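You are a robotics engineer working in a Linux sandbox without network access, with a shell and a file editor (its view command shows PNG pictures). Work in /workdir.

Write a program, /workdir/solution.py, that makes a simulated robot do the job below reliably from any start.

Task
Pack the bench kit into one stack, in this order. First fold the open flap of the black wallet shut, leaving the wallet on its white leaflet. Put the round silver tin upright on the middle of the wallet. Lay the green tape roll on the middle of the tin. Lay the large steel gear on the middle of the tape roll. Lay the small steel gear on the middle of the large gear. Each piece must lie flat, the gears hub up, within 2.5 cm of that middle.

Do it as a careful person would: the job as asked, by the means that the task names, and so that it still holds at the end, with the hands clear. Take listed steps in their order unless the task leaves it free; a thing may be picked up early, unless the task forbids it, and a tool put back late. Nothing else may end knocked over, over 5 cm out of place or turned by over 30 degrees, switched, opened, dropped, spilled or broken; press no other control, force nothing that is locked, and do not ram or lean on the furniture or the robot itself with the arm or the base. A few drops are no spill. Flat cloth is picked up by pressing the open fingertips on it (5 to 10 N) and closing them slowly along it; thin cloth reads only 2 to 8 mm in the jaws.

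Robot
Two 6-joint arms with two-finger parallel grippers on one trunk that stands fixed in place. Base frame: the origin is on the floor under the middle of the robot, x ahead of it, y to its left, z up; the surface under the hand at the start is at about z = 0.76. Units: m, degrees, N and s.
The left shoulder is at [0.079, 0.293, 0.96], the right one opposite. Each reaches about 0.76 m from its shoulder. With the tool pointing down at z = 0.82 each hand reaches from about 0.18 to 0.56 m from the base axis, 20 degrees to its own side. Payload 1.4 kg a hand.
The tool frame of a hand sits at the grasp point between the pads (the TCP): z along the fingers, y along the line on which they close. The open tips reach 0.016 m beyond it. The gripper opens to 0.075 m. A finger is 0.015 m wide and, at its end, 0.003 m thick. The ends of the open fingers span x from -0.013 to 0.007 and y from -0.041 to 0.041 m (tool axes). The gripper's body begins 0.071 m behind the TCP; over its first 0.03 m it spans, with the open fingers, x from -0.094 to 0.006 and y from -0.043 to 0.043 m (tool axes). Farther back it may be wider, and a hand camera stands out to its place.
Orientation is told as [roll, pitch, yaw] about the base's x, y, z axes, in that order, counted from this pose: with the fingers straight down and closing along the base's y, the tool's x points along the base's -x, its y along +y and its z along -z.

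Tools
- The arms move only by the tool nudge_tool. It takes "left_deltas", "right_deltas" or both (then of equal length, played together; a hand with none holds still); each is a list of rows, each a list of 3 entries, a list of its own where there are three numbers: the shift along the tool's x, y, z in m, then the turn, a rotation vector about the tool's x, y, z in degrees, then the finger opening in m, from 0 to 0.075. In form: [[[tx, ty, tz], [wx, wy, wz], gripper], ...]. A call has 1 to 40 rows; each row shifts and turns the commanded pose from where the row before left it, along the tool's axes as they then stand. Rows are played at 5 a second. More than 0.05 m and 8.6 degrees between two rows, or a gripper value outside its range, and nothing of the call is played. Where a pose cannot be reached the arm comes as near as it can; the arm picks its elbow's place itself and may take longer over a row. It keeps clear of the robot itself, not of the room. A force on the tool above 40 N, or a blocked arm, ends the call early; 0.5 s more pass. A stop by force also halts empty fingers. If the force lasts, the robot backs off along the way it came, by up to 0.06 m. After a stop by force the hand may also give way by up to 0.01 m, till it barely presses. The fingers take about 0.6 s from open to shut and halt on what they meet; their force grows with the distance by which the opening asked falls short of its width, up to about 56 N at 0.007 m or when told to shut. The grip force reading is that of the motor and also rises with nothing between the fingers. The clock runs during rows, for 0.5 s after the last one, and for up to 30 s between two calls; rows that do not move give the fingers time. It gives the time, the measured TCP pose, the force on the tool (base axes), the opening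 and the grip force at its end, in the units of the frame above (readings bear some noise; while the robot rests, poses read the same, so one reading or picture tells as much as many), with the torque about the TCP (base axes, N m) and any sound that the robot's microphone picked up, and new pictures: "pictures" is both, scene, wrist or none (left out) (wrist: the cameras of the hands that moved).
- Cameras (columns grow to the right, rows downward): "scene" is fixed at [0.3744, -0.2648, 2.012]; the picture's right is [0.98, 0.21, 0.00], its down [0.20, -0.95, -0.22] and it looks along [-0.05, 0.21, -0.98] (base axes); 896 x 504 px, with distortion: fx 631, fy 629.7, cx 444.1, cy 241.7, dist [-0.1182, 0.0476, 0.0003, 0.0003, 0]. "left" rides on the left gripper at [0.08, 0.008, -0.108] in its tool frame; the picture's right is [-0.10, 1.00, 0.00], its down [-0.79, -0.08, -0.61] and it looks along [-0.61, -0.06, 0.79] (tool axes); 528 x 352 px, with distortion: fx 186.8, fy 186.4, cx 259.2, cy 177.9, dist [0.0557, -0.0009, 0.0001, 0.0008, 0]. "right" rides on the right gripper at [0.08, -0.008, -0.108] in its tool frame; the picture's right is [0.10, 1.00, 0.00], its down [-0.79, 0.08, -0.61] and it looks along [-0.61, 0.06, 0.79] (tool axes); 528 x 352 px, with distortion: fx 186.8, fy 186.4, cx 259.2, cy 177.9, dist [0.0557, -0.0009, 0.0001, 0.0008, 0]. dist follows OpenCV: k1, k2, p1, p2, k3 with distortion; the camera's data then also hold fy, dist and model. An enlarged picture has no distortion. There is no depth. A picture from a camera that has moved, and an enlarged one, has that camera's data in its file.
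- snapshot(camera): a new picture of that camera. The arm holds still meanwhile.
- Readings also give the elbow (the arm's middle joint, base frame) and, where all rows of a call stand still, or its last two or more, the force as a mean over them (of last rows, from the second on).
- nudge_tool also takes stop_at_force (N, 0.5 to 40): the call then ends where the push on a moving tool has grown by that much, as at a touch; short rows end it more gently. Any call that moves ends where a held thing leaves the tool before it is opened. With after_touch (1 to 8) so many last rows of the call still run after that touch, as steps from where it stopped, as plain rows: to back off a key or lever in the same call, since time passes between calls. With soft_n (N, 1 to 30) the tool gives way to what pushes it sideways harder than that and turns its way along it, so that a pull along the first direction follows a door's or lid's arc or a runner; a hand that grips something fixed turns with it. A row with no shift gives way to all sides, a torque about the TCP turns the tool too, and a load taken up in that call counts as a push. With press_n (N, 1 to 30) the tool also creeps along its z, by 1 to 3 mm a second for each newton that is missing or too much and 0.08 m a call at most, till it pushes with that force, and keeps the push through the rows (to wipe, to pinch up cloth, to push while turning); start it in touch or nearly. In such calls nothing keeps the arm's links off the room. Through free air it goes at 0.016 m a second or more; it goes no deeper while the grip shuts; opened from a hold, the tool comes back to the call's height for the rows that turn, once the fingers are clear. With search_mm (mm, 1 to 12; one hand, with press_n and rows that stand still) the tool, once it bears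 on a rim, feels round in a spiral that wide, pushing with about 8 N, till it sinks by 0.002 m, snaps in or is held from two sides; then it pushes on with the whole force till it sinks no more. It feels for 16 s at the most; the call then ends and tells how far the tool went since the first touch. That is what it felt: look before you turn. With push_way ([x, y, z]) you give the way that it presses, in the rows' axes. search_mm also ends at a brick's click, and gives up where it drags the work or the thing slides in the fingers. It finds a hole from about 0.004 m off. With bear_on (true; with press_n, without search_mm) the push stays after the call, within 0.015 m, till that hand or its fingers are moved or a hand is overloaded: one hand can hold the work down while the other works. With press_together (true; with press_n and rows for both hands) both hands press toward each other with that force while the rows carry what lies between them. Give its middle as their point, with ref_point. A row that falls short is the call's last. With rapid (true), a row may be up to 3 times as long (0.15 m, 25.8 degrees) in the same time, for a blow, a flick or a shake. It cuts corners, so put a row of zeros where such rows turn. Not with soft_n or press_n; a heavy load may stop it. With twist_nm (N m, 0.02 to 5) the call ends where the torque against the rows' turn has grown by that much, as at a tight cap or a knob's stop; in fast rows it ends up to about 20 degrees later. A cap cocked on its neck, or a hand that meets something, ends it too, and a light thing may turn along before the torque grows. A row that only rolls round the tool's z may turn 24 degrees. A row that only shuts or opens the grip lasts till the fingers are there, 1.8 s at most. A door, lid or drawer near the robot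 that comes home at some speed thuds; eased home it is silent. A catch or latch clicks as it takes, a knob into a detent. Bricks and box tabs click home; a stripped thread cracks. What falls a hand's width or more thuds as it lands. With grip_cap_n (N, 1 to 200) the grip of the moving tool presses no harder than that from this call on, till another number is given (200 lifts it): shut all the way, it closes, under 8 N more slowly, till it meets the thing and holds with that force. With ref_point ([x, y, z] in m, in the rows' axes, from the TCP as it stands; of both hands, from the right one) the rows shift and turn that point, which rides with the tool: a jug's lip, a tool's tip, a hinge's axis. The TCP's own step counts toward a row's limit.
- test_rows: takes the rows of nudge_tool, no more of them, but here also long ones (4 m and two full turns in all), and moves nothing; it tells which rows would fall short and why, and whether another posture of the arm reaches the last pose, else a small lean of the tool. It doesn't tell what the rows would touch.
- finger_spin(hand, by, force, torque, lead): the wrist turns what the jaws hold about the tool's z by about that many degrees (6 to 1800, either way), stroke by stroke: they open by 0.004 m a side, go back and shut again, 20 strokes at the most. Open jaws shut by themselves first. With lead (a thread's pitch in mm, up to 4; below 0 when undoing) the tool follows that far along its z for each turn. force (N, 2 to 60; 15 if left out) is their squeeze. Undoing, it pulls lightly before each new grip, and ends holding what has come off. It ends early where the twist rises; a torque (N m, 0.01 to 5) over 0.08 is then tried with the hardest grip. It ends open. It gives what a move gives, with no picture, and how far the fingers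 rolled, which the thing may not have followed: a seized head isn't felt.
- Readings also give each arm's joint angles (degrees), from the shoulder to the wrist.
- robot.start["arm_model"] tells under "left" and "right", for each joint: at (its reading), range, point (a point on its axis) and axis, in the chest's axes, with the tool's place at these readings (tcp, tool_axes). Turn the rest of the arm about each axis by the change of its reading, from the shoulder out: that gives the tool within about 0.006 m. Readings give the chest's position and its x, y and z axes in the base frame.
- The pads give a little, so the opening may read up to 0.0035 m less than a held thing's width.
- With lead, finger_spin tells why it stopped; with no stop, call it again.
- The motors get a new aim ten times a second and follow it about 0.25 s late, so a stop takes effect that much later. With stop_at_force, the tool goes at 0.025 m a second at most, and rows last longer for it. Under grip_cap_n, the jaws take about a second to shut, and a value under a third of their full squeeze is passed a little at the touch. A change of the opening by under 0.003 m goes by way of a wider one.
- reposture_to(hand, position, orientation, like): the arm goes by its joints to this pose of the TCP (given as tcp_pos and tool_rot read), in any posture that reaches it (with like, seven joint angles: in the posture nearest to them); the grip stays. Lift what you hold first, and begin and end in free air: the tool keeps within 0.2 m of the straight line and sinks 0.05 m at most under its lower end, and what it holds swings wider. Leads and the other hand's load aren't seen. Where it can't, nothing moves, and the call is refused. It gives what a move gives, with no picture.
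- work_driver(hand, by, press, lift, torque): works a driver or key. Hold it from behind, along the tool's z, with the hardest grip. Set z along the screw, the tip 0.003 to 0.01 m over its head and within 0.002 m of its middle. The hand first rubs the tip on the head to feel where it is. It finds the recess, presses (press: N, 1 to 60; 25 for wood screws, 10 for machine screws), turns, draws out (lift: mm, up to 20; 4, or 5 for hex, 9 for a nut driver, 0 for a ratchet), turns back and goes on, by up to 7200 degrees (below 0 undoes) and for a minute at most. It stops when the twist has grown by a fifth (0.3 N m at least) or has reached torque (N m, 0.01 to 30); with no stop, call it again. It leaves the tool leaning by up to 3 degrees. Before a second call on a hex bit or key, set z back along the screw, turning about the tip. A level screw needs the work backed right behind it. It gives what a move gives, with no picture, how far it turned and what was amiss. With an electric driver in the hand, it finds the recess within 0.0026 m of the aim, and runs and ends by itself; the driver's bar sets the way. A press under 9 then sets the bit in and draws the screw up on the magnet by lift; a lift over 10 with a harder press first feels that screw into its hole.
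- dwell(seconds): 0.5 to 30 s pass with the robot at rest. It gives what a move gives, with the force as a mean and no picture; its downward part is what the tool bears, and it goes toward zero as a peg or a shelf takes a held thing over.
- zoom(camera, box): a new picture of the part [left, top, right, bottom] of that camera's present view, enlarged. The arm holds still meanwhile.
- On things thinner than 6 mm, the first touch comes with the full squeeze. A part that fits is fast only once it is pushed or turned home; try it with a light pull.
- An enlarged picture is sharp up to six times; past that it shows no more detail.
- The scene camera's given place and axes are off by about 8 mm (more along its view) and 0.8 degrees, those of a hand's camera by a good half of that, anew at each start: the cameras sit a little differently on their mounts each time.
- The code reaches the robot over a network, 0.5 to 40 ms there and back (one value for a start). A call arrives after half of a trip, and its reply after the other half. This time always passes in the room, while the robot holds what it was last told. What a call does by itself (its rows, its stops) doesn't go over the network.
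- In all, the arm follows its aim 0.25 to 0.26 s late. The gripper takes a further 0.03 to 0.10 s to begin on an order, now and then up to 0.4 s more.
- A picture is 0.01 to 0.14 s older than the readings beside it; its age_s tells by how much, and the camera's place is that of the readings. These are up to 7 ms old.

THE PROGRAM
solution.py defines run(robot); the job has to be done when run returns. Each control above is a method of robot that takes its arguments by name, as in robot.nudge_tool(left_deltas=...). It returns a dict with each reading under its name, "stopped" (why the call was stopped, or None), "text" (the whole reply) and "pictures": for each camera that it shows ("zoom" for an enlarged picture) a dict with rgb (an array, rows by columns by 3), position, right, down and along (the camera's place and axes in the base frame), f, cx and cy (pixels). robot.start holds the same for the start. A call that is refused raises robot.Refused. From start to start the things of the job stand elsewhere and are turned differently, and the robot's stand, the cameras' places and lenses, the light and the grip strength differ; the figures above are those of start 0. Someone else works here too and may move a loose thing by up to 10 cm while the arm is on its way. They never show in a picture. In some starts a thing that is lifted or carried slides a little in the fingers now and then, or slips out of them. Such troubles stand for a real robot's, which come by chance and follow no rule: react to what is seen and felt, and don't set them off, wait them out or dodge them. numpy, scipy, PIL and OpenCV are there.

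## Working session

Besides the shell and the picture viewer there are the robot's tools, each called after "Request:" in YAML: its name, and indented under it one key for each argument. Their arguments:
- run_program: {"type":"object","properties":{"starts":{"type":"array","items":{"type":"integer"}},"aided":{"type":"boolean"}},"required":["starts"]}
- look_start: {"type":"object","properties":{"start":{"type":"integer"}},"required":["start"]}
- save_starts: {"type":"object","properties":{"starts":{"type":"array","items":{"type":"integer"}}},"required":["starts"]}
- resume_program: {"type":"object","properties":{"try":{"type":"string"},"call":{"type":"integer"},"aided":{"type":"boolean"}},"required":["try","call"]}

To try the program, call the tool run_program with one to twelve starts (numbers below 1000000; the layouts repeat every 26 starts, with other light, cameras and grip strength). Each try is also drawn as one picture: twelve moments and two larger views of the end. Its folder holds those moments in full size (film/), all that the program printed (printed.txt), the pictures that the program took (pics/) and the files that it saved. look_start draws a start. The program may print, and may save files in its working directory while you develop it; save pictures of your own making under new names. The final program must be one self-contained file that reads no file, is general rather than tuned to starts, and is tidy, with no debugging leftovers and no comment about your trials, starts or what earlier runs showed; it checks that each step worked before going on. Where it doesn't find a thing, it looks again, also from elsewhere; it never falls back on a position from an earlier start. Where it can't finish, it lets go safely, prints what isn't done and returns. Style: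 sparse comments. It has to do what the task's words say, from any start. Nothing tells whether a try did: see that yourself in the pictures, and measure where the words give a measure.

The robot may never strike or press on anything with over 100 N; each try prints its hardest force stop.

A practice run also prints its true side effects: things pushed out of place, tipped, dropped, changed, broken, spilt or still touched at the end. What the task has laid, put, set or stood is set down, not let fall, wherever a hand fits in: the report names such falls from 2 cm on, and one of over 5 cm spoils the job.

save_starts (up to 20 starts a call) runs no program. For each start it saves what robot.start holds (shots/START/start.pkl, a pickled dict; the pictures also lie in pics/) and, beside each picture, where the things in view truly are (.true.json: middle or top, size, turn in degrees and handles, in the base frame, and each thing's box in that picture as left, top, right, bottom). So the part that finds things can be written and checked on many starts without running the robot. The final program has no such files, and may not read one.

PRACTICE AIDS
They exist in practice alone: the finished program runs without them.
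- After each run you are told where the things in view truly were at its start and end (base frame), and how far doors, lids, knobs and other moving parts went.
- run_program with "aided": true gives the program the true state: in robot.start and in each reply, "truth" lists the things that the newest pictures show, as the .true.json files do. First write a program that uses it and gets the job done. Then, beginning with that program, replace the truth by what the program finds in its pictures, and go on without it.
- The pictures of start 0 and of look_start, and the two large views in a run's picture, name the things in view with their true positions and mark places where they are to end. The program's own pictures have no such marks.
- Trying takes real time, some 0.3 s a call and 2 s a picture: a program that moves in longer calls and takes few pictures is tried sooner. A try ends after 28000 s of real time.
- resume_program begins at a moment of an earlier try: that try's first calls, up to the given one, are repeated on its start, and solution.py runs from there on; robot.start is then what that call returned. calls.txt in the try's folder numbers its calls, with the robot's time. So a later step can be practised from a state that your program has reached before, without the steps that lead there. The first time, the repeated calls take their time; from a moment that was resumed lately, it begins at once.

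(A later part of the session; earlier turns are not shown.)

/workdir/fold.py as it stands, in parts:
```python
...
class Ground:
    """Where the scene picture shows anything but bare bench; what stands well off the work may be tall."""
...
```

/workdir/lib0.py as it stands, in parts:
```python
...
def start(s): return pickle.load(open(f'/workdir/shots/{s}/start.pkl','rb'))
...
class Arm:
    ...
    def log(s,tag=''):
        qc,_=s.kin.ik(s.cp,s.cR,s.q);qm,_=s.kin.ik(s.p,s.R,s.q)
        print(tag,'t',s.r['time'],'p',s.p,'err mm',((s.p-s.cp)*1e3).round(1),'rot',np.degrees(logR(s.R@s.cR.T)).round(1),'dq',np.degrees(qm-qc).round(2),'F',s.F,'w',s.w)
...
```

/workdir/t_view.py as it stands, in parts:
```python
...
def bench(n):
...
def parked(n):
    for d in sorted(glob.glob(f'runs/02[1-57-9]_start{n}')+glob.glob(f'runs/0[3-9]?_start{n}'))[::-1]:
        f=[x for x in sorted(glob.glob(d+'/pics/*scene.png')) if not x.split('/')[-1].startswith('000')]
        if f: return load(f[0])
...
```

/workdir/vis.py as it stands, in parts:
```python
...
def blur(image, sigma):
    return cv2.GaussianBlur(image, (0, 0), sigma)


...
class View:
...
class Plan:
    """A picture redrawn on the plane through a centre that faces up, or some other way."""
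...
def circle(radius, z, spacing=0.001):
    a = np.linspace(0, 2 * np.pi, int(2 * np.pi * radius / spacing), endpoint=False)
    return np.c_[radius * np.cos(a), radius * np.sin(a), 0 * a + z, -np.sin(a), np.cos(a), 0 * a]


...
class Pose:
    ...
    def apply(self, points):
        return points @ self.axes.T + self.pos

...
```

Request:
run_program:
  starts: [3,4,5,11,16,22]

```text
start 3: the program ran to its end; ended at 360 s after 228 calls; force stops 0; side effects: none; picture: runs/033_start3/film.png
truly, at the start (base frame, m): wallet flap middle [0.626, -0.137, 0.792], turned to 149.6 degrees (shut 0.0, open 175.0); grease tin middle [0.48, 0.15, 0.773], turned -90.0 degrees; wallet middle [0.605, -0.036, 0.767], turned -78.0 degrees; insulating tape middle [0.401, -0.175, 0.769], turned -116.0 degrees; grease tin lid middle [0.48, 0.15, 0.784], turned -90.0 degrees; large spur gear middle [0.538, -0.272, 0.768], turned -172.0 degrees; small spur gear middle [0.455, 0.016, 0.768], turned -171.0 degrees; motor lead middle [0.617, 0.206, 0.766]; pinion middle [0.643, 0.171, 0.79], turned to -0.0 degrees (shut 0.0, open 360.0); five-way motor plug middle [0.612, 0.234, 0.764], turned -13.0 degrees; brass-pinion round stepper motor middle [0.642, 0.172, 0.771], turned -146.0 degrees; parts leaflet middle [0.619, -0.03, 0.762], its own corners [[0.532, 0.036, 0.76], [0.533, 0.024, 0.761], [0.686, 0.046, 0.763], [0.687, 0.056, 0.76]], 52% lying open; hollow-ended pulley middle [0.638, 0.249, 0.79], turned to 0.0 degrees (shut 0.0, open 360.0); tester power key middle [0.614, -0.25, 0.814], slid to -0.0 (shut 0.0, open 0.002); tester run key middle [0.614, -0.281, 0.814], slid to -0.0 (shut 0.0, open 0.002); ferrite-lead round stepper motor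 middle [0.64, 0.249, 0.77], turned -91.0 degrees
truly, at the end (base frame, m): wallet flap middle [0.61, -0.036, 0.775], turned to -0.0 degrees (shut 0.0, open 175.0); grease tin middle [0.612, -0.034, 0.793], turned -100.0 degrees; wallet middle [0.61, -0.037, 0.765], turned -85.0 degrees; insulating tape middle [0.615, -0.032, 0.817], turned -111.0 degrees; grease tin lid middle [0.612, -0.034, 0.804], turned -100.0 degrees; large spur gear middle [0.618, -0.031, 0.834], turned -167.0 degrees; small spur gear middle [0.45, 0.011, 0.768], turned -171.0 degrees; parts leaflet middle [0.627, -0.041, 0.764], its own corners [[0.551, 0.025, 0.76], [0.543, 0.023, 0.762], [0.699, 0.033, 0.76], [0.707, 0.026, 0.76]], 45% lying open; pinion middle [0.643, 0.171, 0.79], turned to -0.0 degrees (shut 0.0, open 360.0); tester power key middle [0.614, -0.25, 0.814], slid to -0.0 (shut 0.0, open 0.002); brass-pinion round stepper motor middle [0.642, 0.172, 0.771], turned -146.0 degrees; motor lead middle [0.617, 0.206, 0.766]; end-stop block middle [0.704, 0.104, 0.773], turned -90.0 degrees; tester run key middle [0.614, -0.281, 0.814], slid to -0.0 (shut 0.0, open 0.002); tester speed dial middle [0.645, -0.26, 0.821], turned to 0.0 degrees (shut 0.0, open 120.0); pinion middle [0.692, 0.159, 0.784], turned to -0.0 degrees (shut 0.0, open 360.0)
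truly, parts that move: wallet flap turns from 0 (shut) to 175 (open) degrees: 149.6 at the start, -0 to 150.8 on the way, -0 at the end; pinion turns from 0 (shut) to 360 (open) degrees: -0 at the start, -0 to -0 on the way, -0 at the end; hollow-ended pulley turns from 0 (shut) to 360 (open) degrees: 0 at the start, 0 to 0 on the way, 0 at the end; tester power key slides from 0 (shut) to 2 (open) mm: -0 at the start, -0 to -0 on the way, -0 at the end; tester run key slides from 0 (shut) to 2 (open) mm: -0 at the start, -0 to -0 on the way, -0 at the end; pinion turns from 0 (shut) to 360 (open) degrees: -0 at the start, -0 to -0 on the way, -0 at the end; pinion turns from 0 (shut) to 360 (open) degrees: -0 at the start, -0 to -0 on the way, -0 at the end; tester speed dial turns from 0 (shut) to 120 (open) degrees: 0 at the start, 0 to 0 on the way, 0 at the end

start 4: the program ran to its end; ended at 298 s after 195 calls; force stops 0; side effects: none; picture: runs/033_start4/film.png
truly, at the start (base frame, m): wallet flap middle [0.35, -0.045, 0.791], turned to 149.6 degrees (shut 0.0, open 175.0); grease tin middle [0.48, 0.1, 0.773], turned -90.0 degrees; wallet middle [0.434, -0.106, 0.767], turned 144.0 degrees; insulating tape middle [0.409, -0.352, 0.769], turned 40.0 degrees; grease tin lid middle [0.48, 0.1, 0.784], turned -90.0 degrees; large spur gear middle [0.546, -0.258, 0.768], turned -49.0 degrees; small spur gear middle [0.345, 0.041, 0.768], turned 30.0 degrees; parts leaflet middle [0.427, -0.12, 0.762], its own corners [[0.536, -0.111, 0.76], [0.528, -0.103, 0.761], [0.428, -0.222, 0.763], [0.435, -0.23, 0.76]], 52% lying open; tester power key middle [0.614, -0.3, 0.814], slid to -0.0 (shut 0.0, open 0.002); tester run key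 middle [0.614, -0.331, 0.814], slid to -0.0 (shut 0.0, open 0.002); tester ohm key middle [0.614, -0.362, 0.814], slid to -0.0 (shut 0.0, open 0.002); tester speed dial middle [0.645, -0.31, 0.821], turned to 0.0 degrees (shut 0.0, open 120.0); tester direction knob middle [0.645, -0.358, 0.821], turned to 0.0 degrees (shut 0.0, open 60.0); measuring jug middle [0.44, -0.58, 0.858], turned -90.0 degrees; stepper tester middle [0.65, -0.28, 0.786], turned -90.0 degrees; motor lead middle [0.617, 0.156, 0.766]
truly, at the end (base frame, m): wallet flap middle [0.439, -0.106, 0.775], turned to -0.0 degrees (shut 0.0, open 175.0); grease tin middle [0.444, -0.109, 0.792], turned -125.0 degrees; wallet middle [0.439, -0.106, 0.765], turned 151.0 degrees; insulating tape middle [0.443, -0.105, 0.817], turned 75.0 degrees; grease tin lid middle [0.444, -0.109, 0.803], turned -125.0 degrees; large spur gear middle [0.443, -0.105, 0.834], turned -25.0 degrees; small spur gear middle [0.442, -0.106, 0.85], turned 52.0 degrees; measuring jug middle [0.44, -0.58, 0.858], turned -90.0 degrees; vice screw bar middle [0.225, 0.99, 0.806], turned to 0.0 degrees (shut 0.0, open 200.0); vice jaw middle [0.3, 0.99, 0.83], slid to 0.0 (shut 0.0, open 0.08)
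truly, parts that move: wallet flap turns from 0 (shut) to 175 (open) degrees: 149.6 at the start, -0 to 150.2 on the way, -0 at the end; tester power key slides from 0 (shut) to 2 (open) mm: -0 at the start, -0 to -0 on the way, -0 at the end; tester run key slides from 0 (shut) to 2 (open) mm: -0 at the start, -0 to -0 on the way, -0 at the end; tester ohm key slides from 0 (shut) to 2 (open) mm: -0 at the start, -0 to -0 on the way, -0 at the end; tester speed dial turns from 0 (shut) to 120 (open) degrees: 0 at the start, 0 to 0 on the way, 0 at the end; tester direction knob turns from 0 (shut) to 60 (open) degrees: 0 at the start, 0 to 0 on the way, 0 at the end; vice screw bar turns from 0 (shut) to 200 (open) degrees: 0 at the start, 0 to 0 on the way, 0 at the end; vice jaw slides from 0 (shut) to 80 (open) mm: 0 at the start, 0 to 0 on the way, 0 at the end

start 5: the program ran to its end; ended at 316 s after 199 calls; force stops 0; side effects: none; picture: runs/033_start5/film.png
truly, at the start (base frame, m): wallet flap middle [0.68, -0.12, 0.791], turned to 149.8 degrees (shut 0.0, open 175.0); grease tin middle [0.53, 0.1, 0.773], turned -90.0 degrees; wallet middle [0.585, -0.079, 0.767], turned -23.0 degrees; insulating tape middle [0.455, -0.083, 0.769], turned -106.0 degrees; grease tin lid middle [0.53, 0.1, 0.784], turned -90.0 degrees; large spur gear middle [0.506, -0.228, 0.768], turned -84.0 degrees; small spur gear middle [0.377, -0.011, 0.768], turned 161.0 degrees; parts leaflet middle [0.588, -0.064, 0.762], its own corners [[0.484, -0.097, 0.76], [0.494, -0.104, 0.761], [0.564, 0.035, 0.763], [0.556, 0.041, 0.76]], 52% lying open; motor lead middle [0.667, 0.156, 0.766]; five-way motor plug middle [0.662, 0.184, 0.764], turned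 -13.0 degrees; pinion middle [0.693, 0.121, 0.79], turned to -0.0 degrees (shut 0.0, open 360.0); brass-pinion round stepper motor middle [0.692, 0.122, 0.771], turned -146.0 degrees; hollow-ended pulley middle [0.688, 0.199, 0.79], turned to 0.0 degrees (shut 0.0, open 360.0); ferrite-lead round stepper motor middle [0.69, 0.199, 0.77], turned -91.0 degrees; tester power key middle [0.664, -0.3, 0.814], slid to -0.0 (shut 0.0, open 0.002); tester run key middle [0.664, -0.331, 0.814], slid to -0.0 (shut 0.0, open 0.002)
truly, at the end (base frame, m): wallet flap middle [0.591, -0.079, 0.775], turned to -0.0 degrees (shut 0.0, open 175.0); grease tin middle [0.583, -0.08, 0.792], turned -107.0 degrees; wallet middle [0.591, -0.079, 0.765], turned -14.0 degrees; insulating tape middle [0.584, -0.08, 0.817], turned -95.0 degrees; grease tin lid middle [0.583, -0.08, 0.803], turned -107.0 degrees; large spur gear middle [0.584, -0.08, 0.834], turned -68.0 degrees; small spur gear middle [0.582, -0.081, 0.85], turned 99.0 degrees; measuring jug middle [0.49, -0.58, 0.858], turned -90.0 degrees; vice screw bar middle [0.275, 0.99, 0.806], turned to 0.0 degrees (shut 0.0, open 200.0); vice jaw middle [0.35, 0.99, 0.83], slid to 0.0 (shut 0.0, open 0.08)
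truly, parts that move: wallet flap turns from 0 (shut) to 175 (open) degrees: 149.8 at the start, -0 to 150.5 on the way, -0 at the end; pinion turns from 0 (shut) to 360 (open) degrees: -0 at the start, -0 to -0 on the way, -0 at the end; hollow-ended pulley turns from 0 (shut) to 360 (open) degrees: 0 at the start, 0 to 0 on the way, 0 at the end; tester power key slides from 0 (shut) to 2 (open) mm: -0 at the start, -0 to -0 on the way, -0 at the end; tester run key slides from 0 (shut) to 2 (open) mm: -0 at the start, -0 to -0 on the way, -0 at the end; vice screw bar turns from 0 (shut) to 200 (open) degrees: 0 at the start, 0 to 0 on the way, 0 at the end; vice jaw slides from 0 (shut) to 80 (open) mm: 0 at the start, 0 to 0 on the way, 0 at the end; tester speed dial turns from 0 (shut) to 120 (open) degrees: 0 at the start, 0 to 0 on the way, 0 at the end

start 11: the program ran to its end; ended at 281 s after 174 calls; force stops 0; side effects: jug was pushed out of place; picture: runs/033_start11/film.png
truly, at the start (base frame, m): wallet flap middle [0.578, 0.138, 0.792], turned to 149.2 degrees (shut 0.0, open 175.0); grease tin middle [0.48, 0.2, 0.773], turned -90.0 degrees; wallet middle [0.535, 0.044, 0.767], turned 66.0 degrees; insulating tape middle [0.397, -0.158, 0.769], turned -66.0 degrees; grease tin lid middle [0.48, 0.2, 0.784], turned -90.0 degrees; large spur gear middle [0.534, -0.279, 0.768], turned 7.0 degrees; small spur gear middle [0.349, -0.025, 0.768], turned -86.0 degrees; tester power key middle [0.614, -0.2, 0.814], slid to -0.0 (shut 0.0, open 0.002); tester run key middle [0.614, -0.231, 0.814], slid to -0.0 (shut 0.0, open 0.002); tester ohm key middle [0.614, -0.262, 0.814], slid to -0.0 (shut 0.0, open 0.002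); tester speed dial middle [0.645, -0.21, 0.821], turned to 0.0 degrees (shut 0.0, open 120.0); tester direction knob middle [0.645, -0.258, 0.821], turned to 0.0 degrees (shut 0.0, open 60.0); measuring jug middle [0.44, -0.48, 0.858], turned -90.0 degrees; parts leaflet middle [0.52, 0.048, 0.762], its own corners [[0.551, -0.057, 0.76], [0.557, -0.047, 0.761], [0.421, 0.026, 0.763], [0.414, 0.018, 0.76]], 52% lying open; stepper tester middle [0.65, -0.18, 0.786], turned -90.0 degrees; ultrasonic bath timer knob middle [0.595, -0.474, 0.792], turned to 0.0 degrees (shut 0.0, open 270.0)
truly, at the end (base frame, m): wallet flap middle [0.54, 0.038, 0.775], turned to -0.0 degrees (shut 0.0, open 175.0); grease tin middle [0.531, 0.035, 0.793], turned -106.0 degrees; wallet middle [0.54, 0.038, 0.765], turned 72.0 degrees; insulating tape middle [0.531, 0.035, 0.817], turned -85.0 degrees; grease tin lid middle [0.531, 0.035, 0.804], turned -106.0 degrees; large spur gear middle [0.537, -0.338, 0.768], turned 3.0 degrees; small spur gear middle [0.349, -0.025, 0.768], turned -86.0 degrees; tester ohm key middle [0.614, -0.262, 0.814], slid to -0.0 (shut 0.0, open 0.002); tester run key middle [0.614, -0.231, 0.814], slid to -0.0 (shut 0.0, open 0.002); tester power key middle [0.614, -0.2, 0.814], slid to -0.0 (shut 0.0, open 0.002); tester direction knob middle [0.645, -0.258, 0.821], turned to 0.0 degrees (shut 0.0, open 60.0); tester speed dial middle [0.645, -0.21, 0.821], turned to 0.0 degrees (shut 0.0, open 120.0); stepper tester middle [0.65, -0.18, 0.786], turned -90.0 degrees; ultrasonic bath timer knob middle [0.596, -0.472, 0.792], turned to 0.0 degrees (shut 0.0, open 270.0); ultrasonic bath middle [0.693, -0.44, 0.85], turned -91.0 degrees; bath lid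 middle [0.693, -0.44, 0.956], turned -91.0 degrees
truly, parts that move: wallet flap turns from 0 (shut) to 175 (open) degrees: 149.2 at the start, -0 to 149.2 on the way, -0 at the end; tester power key slides from 0 (shut) to 2 (open) mm: -0 at the start, -0 to -0 on the way, -0 at the end; tester run key slides from 0 (shut) to 2 (open) mm: -0 at the start, -0 to -0 on the way, -0 at the end; tester ohm key slides from 0 (shut) to 2 (open) mm: -0 at the start, -0 to -0 on the way, -0 at the end; tester speed dial turns from 0 (shut) to 120 (open) degrees: 0 at the start, 0 to 0 on the way, 0 at the end; tester direction knob turns from 0 (shut) to 60 (open) degrees: 0 at the start, 0 to 0 on the way, 0 at the end; ultrasonic bath timer knob turns from 0 (shut) to 270 (open) degrees: 0 at the start, 0 to 0 on the way, 0 at the end; pinion turns from 0 (shut) to 360 (open) degrees: -0 at the start, -0 to -0 on the way, -0 at the end

start 16: the program ran to its end; ended at 323 s after 196 calls; force stops 0; side effects: none; picture: runs/033_start16/film.png
truly, at the start (base frame, m): wallet flap middle [0.62, -0.057, 0.791], turned to 149.8 degrees (shut 0.0, open 175.0); grease tin middle [0.43, 0.2, 0.773], turned -90.0 degrees; wallet middle [0.565, 0.031, 0.767], turned -58.0 degrees; insulating tape middle [0.314, -0.04, 0.769], turned -133.0 degrees; grease tin lid middle [0.43, 0.2, 0.784], turned -90.0 degrees; large spur gear middle [0.411, -0.207, 0.768], turned -150.0 degrees; small spur gear middle [0.399, -0.038, 0.768], turned -75.0 degrees; tester power key middle [0.564, -0.2, 0.814], slid to -0.0 (shut 0.0, open 0.002); tester run key middle [0.564, -0.231, 0.814], slid to -0.0 (shut 0.0, open 0.002); tester ohm key middle [0.564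, -0.262, 0.814], slid to -0.0 (shut 0.0, open 0.002); tester speed dial middle [0.595, -0.21, 0.821], turned to 0.0 degrees (shut 0.0, open 120.0); tester direction knob middle [0.595, -0.258, 0.821], turned to 0.0 degrees (shut 0.0, open 60.0); pinion middle [0.593, 0.221, 0.79], turned to -0.0 degrees (shut 0.0, open 360.0); motor lead middle [0.567, 0.256, 0.766]; stepper tester middle [0.6, -0.18, 0.786], turned -90.0 degrees; brass-pinion round stepper motor middle [0.592, 0.223, 0.771], turned -146.0 degrees
truly, at the end (base frame, m): wallet flap middle [0.57, 0.031, 0.775], turned to -0.0 degrees (shut 0.0, open 175.0); grease tin middle [0.57, 0.035, 0.792], turned -142.0 degrees; wallet middle [0.57, 0.031, 0.765], turned -57.0 degrees; insulating tape middle [0.569, 0.036, 0.817], turned -107.0 degrees; grease tin lid middle [0.57, 0.035, 0.803], turned -142.0 degrees; large spur gear middle [0.568, 0.038, 0.834], turned -127.0 degrees; small spur gear middle [0.568, 0.039, 0.85], turned -59.0 degrees; measuring jug middle [0.39, -0.48, 0.858], turned -90.0 degrees
truly, parts that move: wallet flap turns from 0 (shut) to 175 (open) degrees: 149.8 at the start, -0 to 149.8 on the way, -0 at the end; tester power key slides from 0 (shut) to 2 (open) mm: -0 at the start, -0 to -0 on the way, -0 at the end; tester run key slides from 0 (shut) to 2 (open) mm: -0 at the start, -0 to -0 on the way, -0 at the end; tester ohm key slides from 0 (shut) to 2 (open) mm: -0 at the start, -0 to -0 on the way, -0 at the end; tester speed dial turns from 0 (shut) to 120 (open) degrees: 0 at the start, 0 to 0 on the way, 0 at the end; tester direction knob turns from 0 (shut) to 60 (open) degrees: 0 at the start, 0 to 0 on the way, 0 at the end; pinion turns from 0 (shut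) to 360 (open) degrees: -0 at the start, -0 to -0 on the way, -0 at the end; ultrasonic bath timer knob turns from 0 (shut) to 270 (open) degrees: 0 at the start, 0 to 0 on the way, 0 at the end

start 22: the program ran to its end; ended at 372 s after 228 calls; force stops 0; side effects: none; picture: runs/033_start22/film.png
truly, at the start (base frame, m): wallet flap middle [0.495, -0.142, 0.792], turned to 149.2 degrees (shut 0.0, open 175.0); grease tin middle [0.43, 0.15, 0.773], turned -90.0 degrees; wallet middle [0.474, -0.041, 0.767], turned -78.0 degrees; insulating tape middle [0.425, -0.276, 0.769], turned -137.0 degrees; grease tin lid middle [0.43, 0.15, 0.784], turned -90.0 degrees; large spur gear middle [0.387, -0.176, 0.768], turned 106.0 degrees; small spur gear middle [0.354, -0.041, 0.768], turned 121.0 degrees; tester power key middle [0.564, -0.25, 0.814], slid to -0.0 (shut 0.0, open 0.002); tester run key middle [0.564, -0.281, 0.814], slid to -0.0 (shut 0.0, open 0.002); parts leaflet middle [0.488, -0.035, 0.762], its own corners [[0.401, 0.031, 0.76], [0.402, 0.019, 0.761], [0.555, 0.041, 0.763], [0.556, 0.051, 0.76]], 52% lying open; tester ohm key middle [0.564, -0.312, 0.814], slid to -0.0 (shut 0.0, open 0.002); tester speed dial middle [0.595, -0.26, 0.821], turned to 0.0 degrees (shut 0.0, open 120.0); tester direction knob middle [0.595, -0.308, 0.821], turned to 0.0 degrees (shut 0.0, open 60.0); stepper tester middle [0.6, -0.23, 0.786], turned -90.0 degrees; measuring jug middle [0.39, -0.53, 0.858], turned -90.0 degrees; pinion middle [0.593, 0.171, 0.79], turned to -0.0 degrees (shut 0.0, open 360.0)
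truly, at the end (base frame, m): wallet flap middle [0.473, -0.039, 0.775], turned to -0.0 degrees (shut 0.0, open 175.0); grease tin middle [0.471, -0.033, 0.792], turned -108.0 degrees; wallet middle [0.473, -0.039, 0.765], turned -80.0 degrees; insulating tape middle [0.473, -0.031, 0.817], turned -155.0 degrees; grease tin lid middle [0.471, -0.033, 0.803], turned -108.0 degrees; large spur gear middle [0.476, -0.03, 0.834], turned 113.0 degrees; small spur gear middle [0.475, -0.03, 0.85], turned 114.0 degrees; measuring jug middle [0.39, -0.53, 0.858], turned -90.0 degrees; ultrasonic bath power button middle [0.552, -0.585, 0.786], slid to -0.0 (shut 0.0, open 0.002); ultrasonic bath timer knob middle [0.545, -0.524, 0.792], turned to 0.0 degrees (shut 0.0, open 270.0)
truly, parts that move: wallet flap turns from 0 (shut) to 175 (open) degrees: 149.2 at the start, -0 to 149.2 on the way, -0 at the end; tester power key slides from 0 (shut) to 2 (open) mm: -0 at the start, -0 to -0 on the way, -0 at the end; tester run key slides from 0 (shut) to 2 (open) mm: -0 at the start, -0 to -0 on the way, -0 at the end; tester ohm key slides from 0 (shut) to 2 (open) mm: -0 at the start, -0 to -0 on the way, -0 at the end; tester speed dial turns from 0 (shut) to 120 (open) degrees: 0 at the start, 0 to 0 on the way, 0 at the end; tester direction knob turns from 0 (shut) to 60 (open) degrees: 0 at the start, 0 to 0 on the way, 0 at the end; pinion turns from 0 (shut) to 360 (open) degrees: -0 at the start, -0 to -0 on the way, -0 at the end; hollow-ended pulley turns from 0 (shut) to 360 (open) degrees: 0 at the start, 0 to 0 on the way, 0 at the end
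```

```bash
cd /workdir; for s in 3 11 22 4 5 16; do echo == $s; grep -E "FAILED|PLAN|TEXT|STOP|blocked|poor|Error" runs/033_start$s/log.txt | grep -v thud | cut -c1-200; done; grep -n "PLAN small" -A30 runs/033_start3/log.txt | cut -c1-130 | grep -v "nudge\|move" | head -60
```

```text
== 3
PLAN silver tin left -30.0 45 45
         TEXT stopped in row 4 (left hand): the held thing left the tool; the commanded pose is now the measured one
STOP 185.2 0.0376
FAILED the left arm did not get through (stopped in row 4 (left hand): the held thing left the tool; the commanded pose is now the measured one)
PLAN silver tin left 0.0 45 45
PLAN green tape roll right 0.0 39 39
PLAN large gear right 0.0 39 39
   poor 0.0
FAILED the large gear is not properly in the fingers
PLAN large gear right 15.0 39 39
PLAN small gear right 15.0 39 39
         TEXT stopped in row 4 (right hand): the held thing left the tool; the commanded pose is now the measured one
STOP 357.0 0.0059
FAILED the right arm did not get through (stopped in row 4 (right hand): the held thing left the tool; the commanded pose is now the measured one)
    if FAILS[0]>=LIMIT[0]: raise KeyError('too many failures')
KeyError: 'too many failures'
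== 11
PLAN silver tin left 0.0 24 24
PLAN green tape roll right 30.0 33 33
PLAN large gear right 60.0 33 33
STOP 248.3 0.0738
FAILED the right arm did not get through (held back)
STOP 254.8 0.0738
FAILED the right arm did not get through (held back)
PLAN large gear right 0.0 36 36
   poor 0.0
FAILED the large gear is not properly in the fingers
    if FAILS[0]>=LIMIT[0]: raise KeyError('too many failures')
KeyError: 'too many failures'
== 22
PLAN silver tin left 0.0 24 24
PLAN green tape roll right 45.0 27 27
PLAN large gear right 30.0 24 24
   poor 0.0
FAILED the large gear has moved
PLAN large gear right 60.0 24 24
         TEXT stopped in row 4 (right hand): the held thing left the tool; the commanded pose is now the measured one
STOP 288.0 0.0106
FAILED the right arm did not get through (stopped in row 4 (right hand): the held thing left the tool; the commanded pose is now the measured one)
PLAN large gear right 15.0 24 24
PLAN small gear right 0.0 24 24
== 4
PLAN silver tin left 15.0 27 27
PLAN green tape roll right 0.0 24 24
PLAN large gear right 0.0 24 24
PLAN small gear right -45.0 21 21
== 5
PLAN silver tin right 0.0 39 39
   poor 0.737
   poor 0.739
PLAN green tape roll right -15.0 27 27
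PLAN large gear right 0.0 30 30
   poor 0.577
PLAN small gear right 45.0 30 30
== 16
PLAN silver tin left 30.0 27 27
   blocked left 30.0 27
   blocked left 45.0 27
PLAN green tape roll left 0.0 27 27
PLAN large gear left 0.0 33 33
PLAN small gear left 0.0 30 30
210:PLAN small gear right 15.0 39 39
212-see small gear 0.682 off [-2.8 13.9  9.6] lean [ 1.9 -1.4]
214-see small gear 0.818 off [-1.6  1.5  1.2] lean [ 2.  -1.6]
218-      lower 7.7(-0.3) 0.7(0.7) [-0.1 -1.6]
219-at grip [-0.1 -1.6  0.7] [0.3 0.6 1.9]
220-gripped 38.8
221-         TEXT stopped in row 4 (right hand): the held thing left the tool; the commanded pose is now the measured one
222-STOP 357.0 0.0059
224-FAILED the right arm did not get through (stopped in row 4 (right hand): the held thing left the tool; the commanded pose is n
225-Traceback (most recent call last):
226-  File "/workdir/task.py", line 357, in stack
227-    Carry(self.eyes, piece, foot, seat, tried[piece]).run()
228-    ~~~~~~~~~~~~~~~~~~~~~~~~~~~~~~~~~~~~~~~~~~~~~~~~~~~~~^^
229-  File "/workdir/task.py", line 174, in run
230-    self.pick()
231-    ~~~~~~~~~^^
232-  File "/workdir/task.py", line 227, in pick
233-    arm.shift(0.035 * UP, step=0.012)
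234-    ~~~~~~~~~^^^^^^^^^^^^^^^^^^^^^^^^
235-  File "/workdir/arm.py", line 230, in shift
237-    ~~~~~~~~~^^^^^^^^^^^^^^^^^^^^^^^^^^^^^^^^^
239-    self.play(self.between(path))
240-    ~~~~~~~~~^^^^^^^^^^^^^^^^^^^^
```

View /workdir/runs/033_start11/film.png

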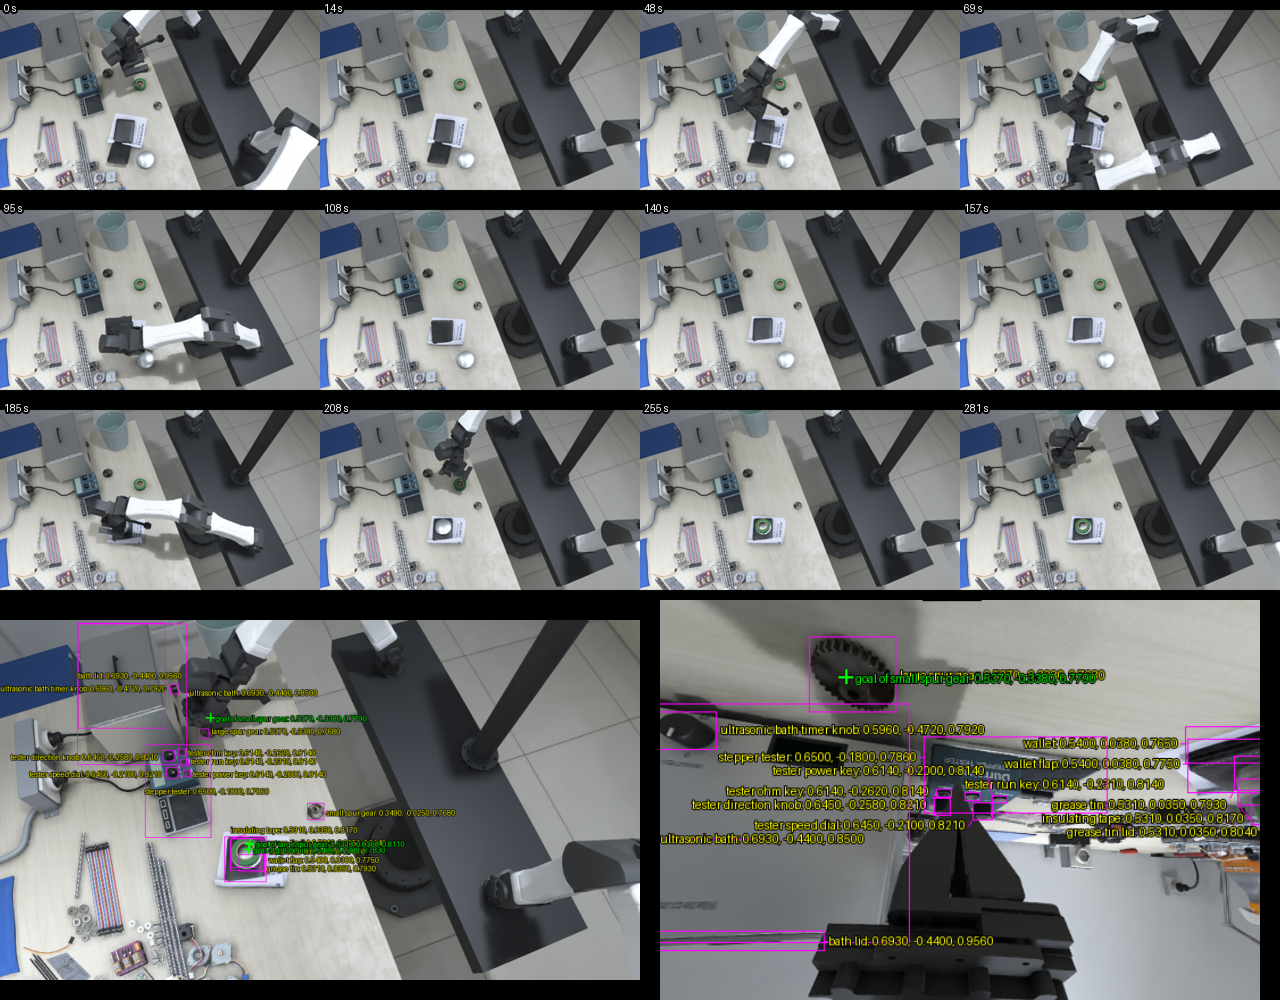

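```bash
cd /workdir && cat t_view.py | head -60; cat t_trk.py | head -20; ls runs/033_start11/pics | head -20
```

```text
from fold import *
from lib0 import start,truth
from t_trk import load
import time,sys,glob
np.set_printoptions(precision=3,suppress=True,linewidth=200)
class R: pass
class G:
    def risk(self,p): return 0.
    def loom(self,p): return 0.
def bench(n):
    for m in (n,n+26):
        if m>=40: continue
        T=truth(m)
        if 'measuring jug' in T and n!=6: return Pose(np.r_[T['measuring jug']['centre'][:2],0])
        if 'stepper tester' in T and n!=6: return Pose(np.r_[np.array(T['stepper tester']['centre'][:2])+[-.21,-.3],0])
        k='brass-pinion round stepper motor'
        if k in T:
            A=turn(np.radians(T[k]['yaw']+146)*UP); return Pose(np.r_[T[k]['centre'][:2],0]+A@[-.202,-.703,0],A)
    return Pose([.44,-.53,0])
def limb(arm,pose):
    c=arm.chain;q=c.solve(pose)[0];P=Pose([0,0,0]);pts=[]
    for axis,point,angle in zip(c.axes,c.points,q-c.zero):
        pts.append(P.apply(point)); s=turn(axis*angle); P=P@Pose(point-s@point,s)
    return np.vstack([np.linspace(pts[2],pts[3],10),np.linspace(pts[3],pts[4],4)])
def gap(B,pts):
    L=B.local(pts); jug=np.hypot(np.maximum(np.hypot(L[:,0],L[:,1]-.02)-.085,0),np.maximum(L[:,2]-.956,0))
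    bath=np.linalg.norm(np.maximum(np.abs(L-[.26,0.03,.76])-[.1,.14,.17],0),axis=1)
    return np.array([jug.min(),bath.min()])
def clearance(B,arm,poses):
    return np.round(np.min([np.minimum(gap(B,p.apply(hand_points(OPEN))),gap(B,limb(arm,p))-.035) for p in poses],0)*1e3).astype(int)
def parked(n):
    for d in sorted(glob.glob(f'runs/02[1-57-9]_start{n}')+glob.glob(f'runs/0[3-9]?_start{n}'))[::-1]:
        f=[x for x in sorted(glob.glob(d+'/pics/*scene.png')) if not x.split('/')[-1].startswith('000')]
        if f: return load(f[0])
if __name__=='__main__':
  for n in [int(a) for a in sys.argv[1:]] or range(26):
    r=R();r.start=start(n);T=truth(n);arms=[Arm(r,'left'),Arm(r,'right')]
    if 'wallet flap' not in T: print(n,'no');continue
    y=np.radians(T['wallet']['yaw']);hinge=Pose(T['wallet flap']['pivot'],turn(y*UP));angle=T['wallet flap']['now']
    for a in arms:
        v=View(r.start['pictures'][a.side]);a.camera=a.pose.inverse()@Pose(v.pos,v.axes)
    t=time.time(); B=bench(n); v=parked(n); g=G()
    if v:
        g=Ground(v,hinge.pos)
        for x, radius in ((-0.08, 0.075), (-0.04, 0.075), (0, 0.055), (-0.055 * np.cos(np.radians(angle)), 0.05)): g.clear(hinge.apply(np.array([x, 0, 0])), radius)
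    s,h,u=plan_fold(arms,hinge,angle,g)
    print(n,'g' if v else '',*s.info.values(),h and h.info,u,end=' ')
    vp=viewpoint(s.arm,hinge@s.entry(angle)[0],hinge,angle,h,g)
    print('      gaps stroke',clearance(B,s.arm,[hinge@p for p in s.entry(angle)]),'view',clearance(B,s.arm,[vp]),'hold',h and clearance(B,arms[s.arm is arms[0]],[hinge@h]),round(time.time()-t,1))
import pickle,sys,glob,time,json
from eyes import *
from PIL import Image
def load(f):
    j=json.load(open(f[:-4]+'.json')); j['rgb']=np.array(Image.open(f).convert('RGB')); return View(j)
if __name__=='__main__':
  for s in sys.argv[1:]:
    F=sorted(glob.glob(f'runs/021_start{s}/pics/*_scene.png'))[:8]
    for i,f in enumerate(F):
        v=load(f); angles=WIDE_OPEN if i<=1 else ANY_ANGLE if i<4 else [0]
        if i==0: continue
        t=time.time();R=[]
        for g in wallet_guesses(v,4):
            p=fit_wallet(v,g,angles,.016,SCENE_SPREAD,3)
            if p.score>.5: R.append((p.merit+on_paper(p,v),'%s y%.0f a%.0f s%.2f m%.2f p%.2f'%(np.round(p.pos[:2],2),np.degrees(np.arctan2(p.axes[1,0],p.axes[0,0])),p.angle,p.score,p.merit,on_paper(p,v))))
        print(s,f[-13:-10],len(angles),' | '.join(r[1] for r in sorted(R)[::-1][:3]))
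000_left.json
000_left.png
000_right.json
000_right.png
000_scene.json
000_scene.png
004_left.json
004_left.png
005_zoom.json
005_zoom.png
006_right.json
006_right.png
007_zoom.json
007_zoom.png
008_scene.json
008_scene.png
009_zoom.json
009_zoom.png
015_zoom.json
015_zoom.png
```

```bash
cd /workdir && cat > t_gnd.py <<'EOF'
from t_view import *
from PIL import Image
ims=[]
for n in [int(a) for a in sys.argv[1:]]:
    v=parked(n) or View(start(n)['pictures']['scene'])
    g=Ground(v,np.array([9,9,0.]))
    im=g.plan.rgb.copy()
    m=np.dstack([g.busy*255]*3).astype(np.uint8)
    B=bench(n); c=((B.apply(np.array([0,0.02,0]))[:2]-g.plan.origin)/g.plan.step).astype(int)
    for a in (im,m): cv2.circle(a,tuple(map(int,c)),28,(255,0,0),1)
    o=np.hstack([im[:,130:430],m[:,130:430]]); cv2.putText(o,str(n),(5,20),0,.7,(255,255,0),2)
    ims.append(o)
while len(ims)%3: ims.append(ims[0]*0)
Image.fromarray(np.vstack([np.hstack(ims[i:i+3]) for i in range(0,len(ims),3)])).save('m.png')
EOF
python3 t_gnd.py 11 3 22 6 5 2 16 8 4
```

```text
(no output)
```

View /workdir/m.png

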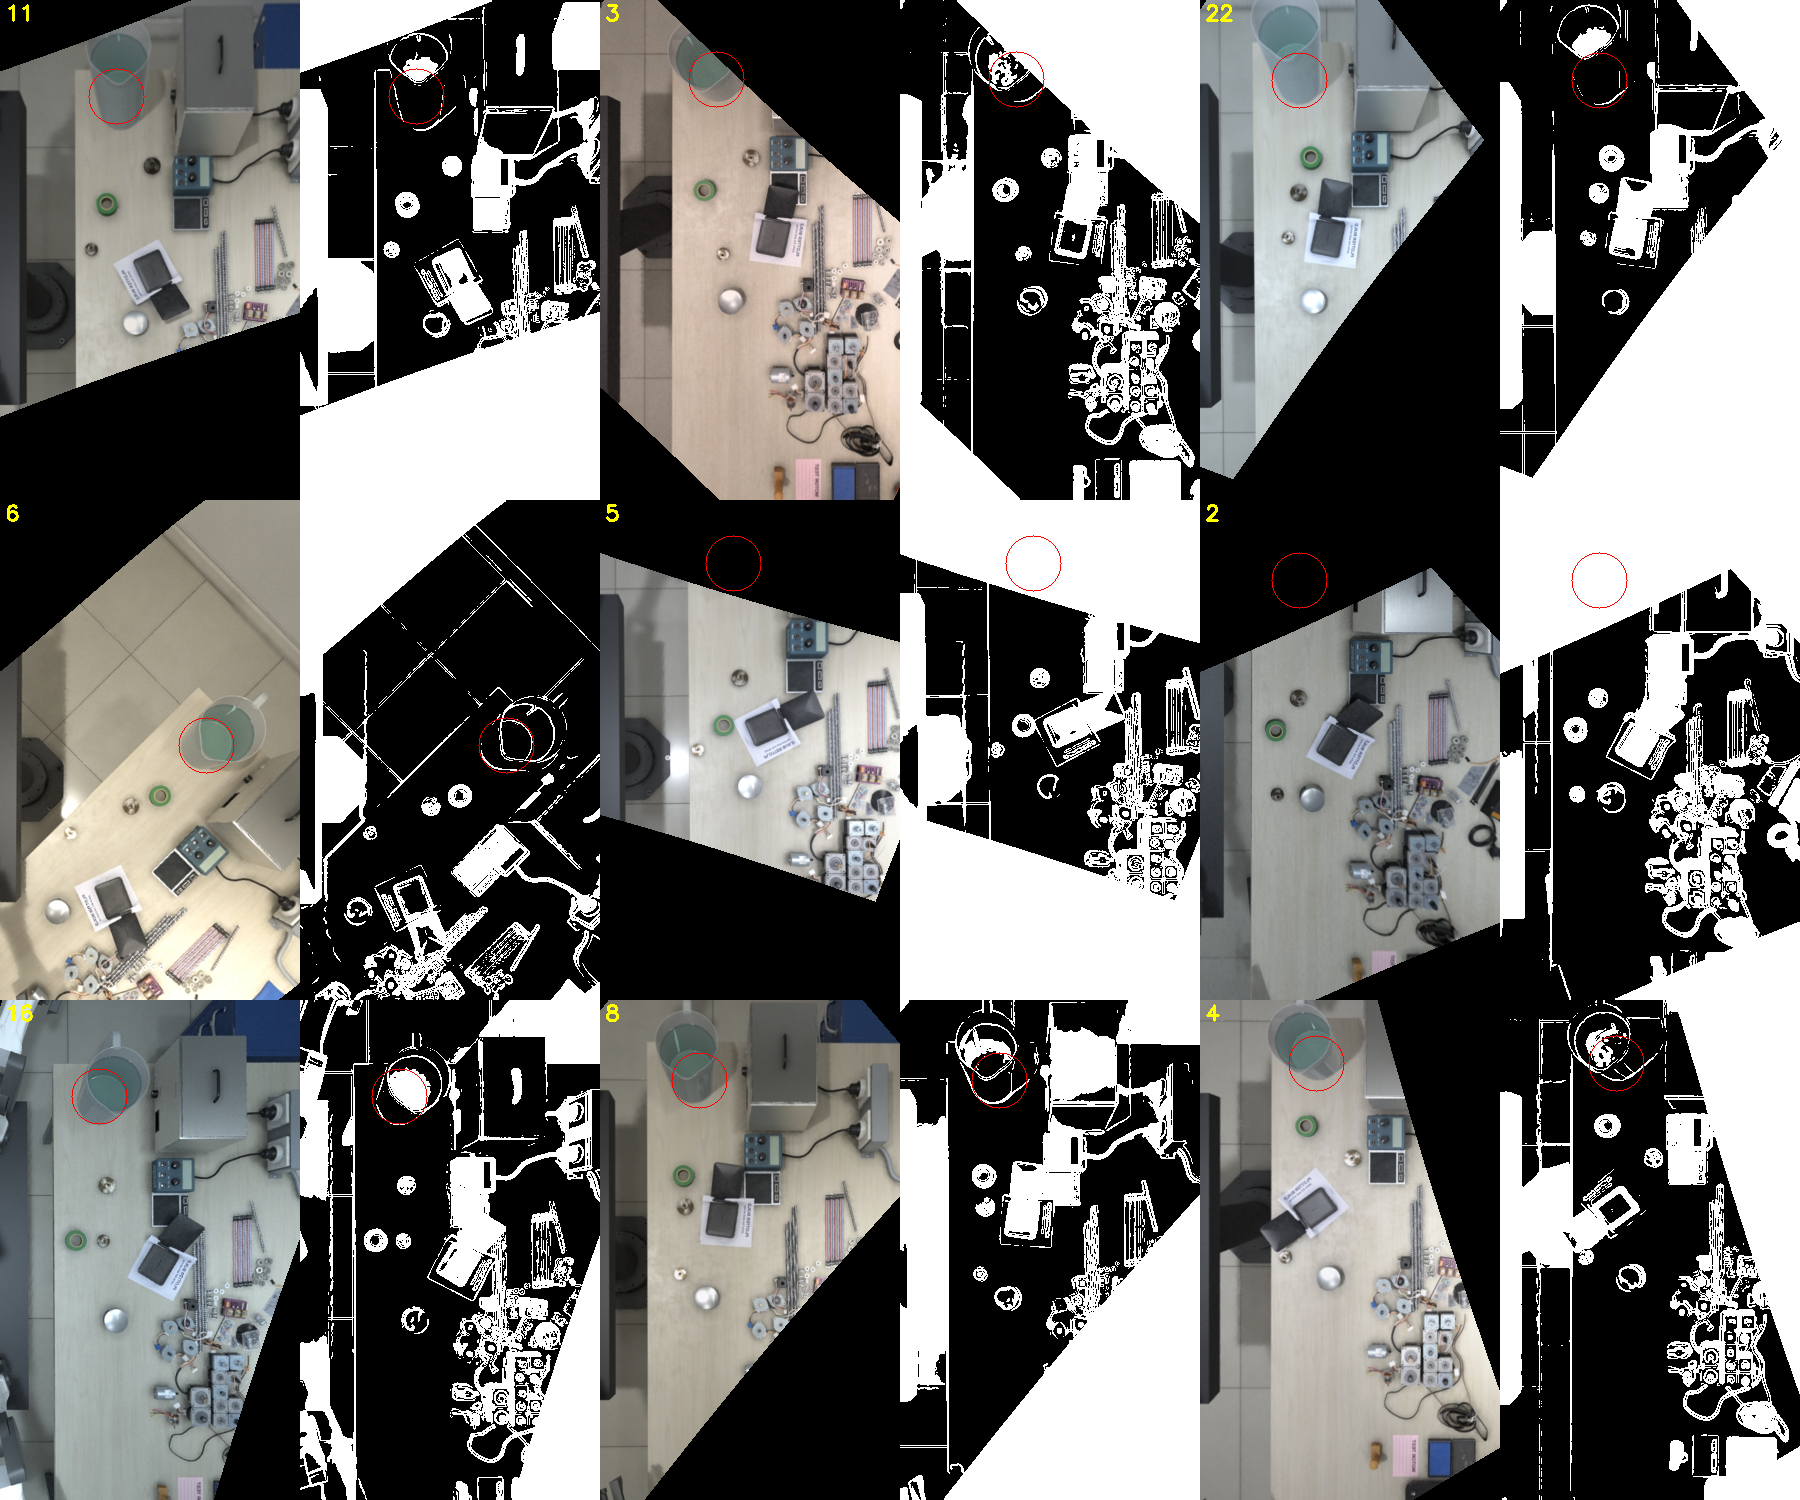

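```bash
cd /workdir && cp fold.py old/fold_ctx7.py && cat > t_gnd2.py <<'EOF'
from t_view import *
from PIL import Image
def disc(r): return cv2.getStructuringElement(cv2.MORPH_ELLIPSE,(2*r+1,)*2)
def masks(view):
    plan = Plan(view, np.array([0.45, 0.0, TABLE + 0.015]), 0.75, 0.003)
    colour = np.log(plan.rgb.astype(np.float32) + 8)
    slope = np.hypot(*(cv2.Sobel(colour.mean(2), -1, a, 1 - a, scale=0.125) for a in (0, 1)))
    colour = blur(colour, 1.0)
    near = cv2.circle(np.zeros(slope.shape, np.uint8), (250, 250), 80, 1, -1) & (slope < 0.02) & plan.valid
    colour -= np.median(colour[near > 0], 0)
    busy = ((slope > 0.07) | (colour.mean(2) < -0.7) | (np.ptp(colour, axis=2) > 0.25))
    soft = np.hypot(*(cv2.Sobel(colour.mean(2), -1, a, 1 - a, scale=0.125) for a in (0, 1)))
    blue = blur(colour[...,2]-colour[...,0],1.5)
    odd = busy | (soft>0.028) | (blue>0.085)
    return plan,busy,odd,blue
ims=[]
for n in [int(a) for a in sys.argv[1:]]:
    v=parked(n) or View(start(n)['pictures']['scene'])
    plan,busy,odd,blue=masks(v)
    im=plan.rgb.copy()
    m=np.dstack([busy*255,odd*255,(blue>0.085)*255]).astype(np.uint8)
    B=bench(n); c=((B.apply(np.array([0,0.02,0]))[:2]-plan.origin)/plan.step).astype(int)
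    for a in (im,m): cv2.circle(a,tuple(map(int,c)),28,(255,0,0),1)
    o=m[20:420,130:430].copy(); cv2.putText(o,str(n),(5,20),0,.7,(255,0,255),2)
    ims.append(o)
while len(ims)%5: ims.append(ims[0]*0)
Image.fromarray(np.vstack([np.hstack(ims[i:i+5]) for i in range(0,len(ims),5)])).save('m.png')
EOF
python3 t_gnd2.py 11 3 22 6 16 8 4 0 7 17 1 20 10 12 13
```

```text
(no output)
```

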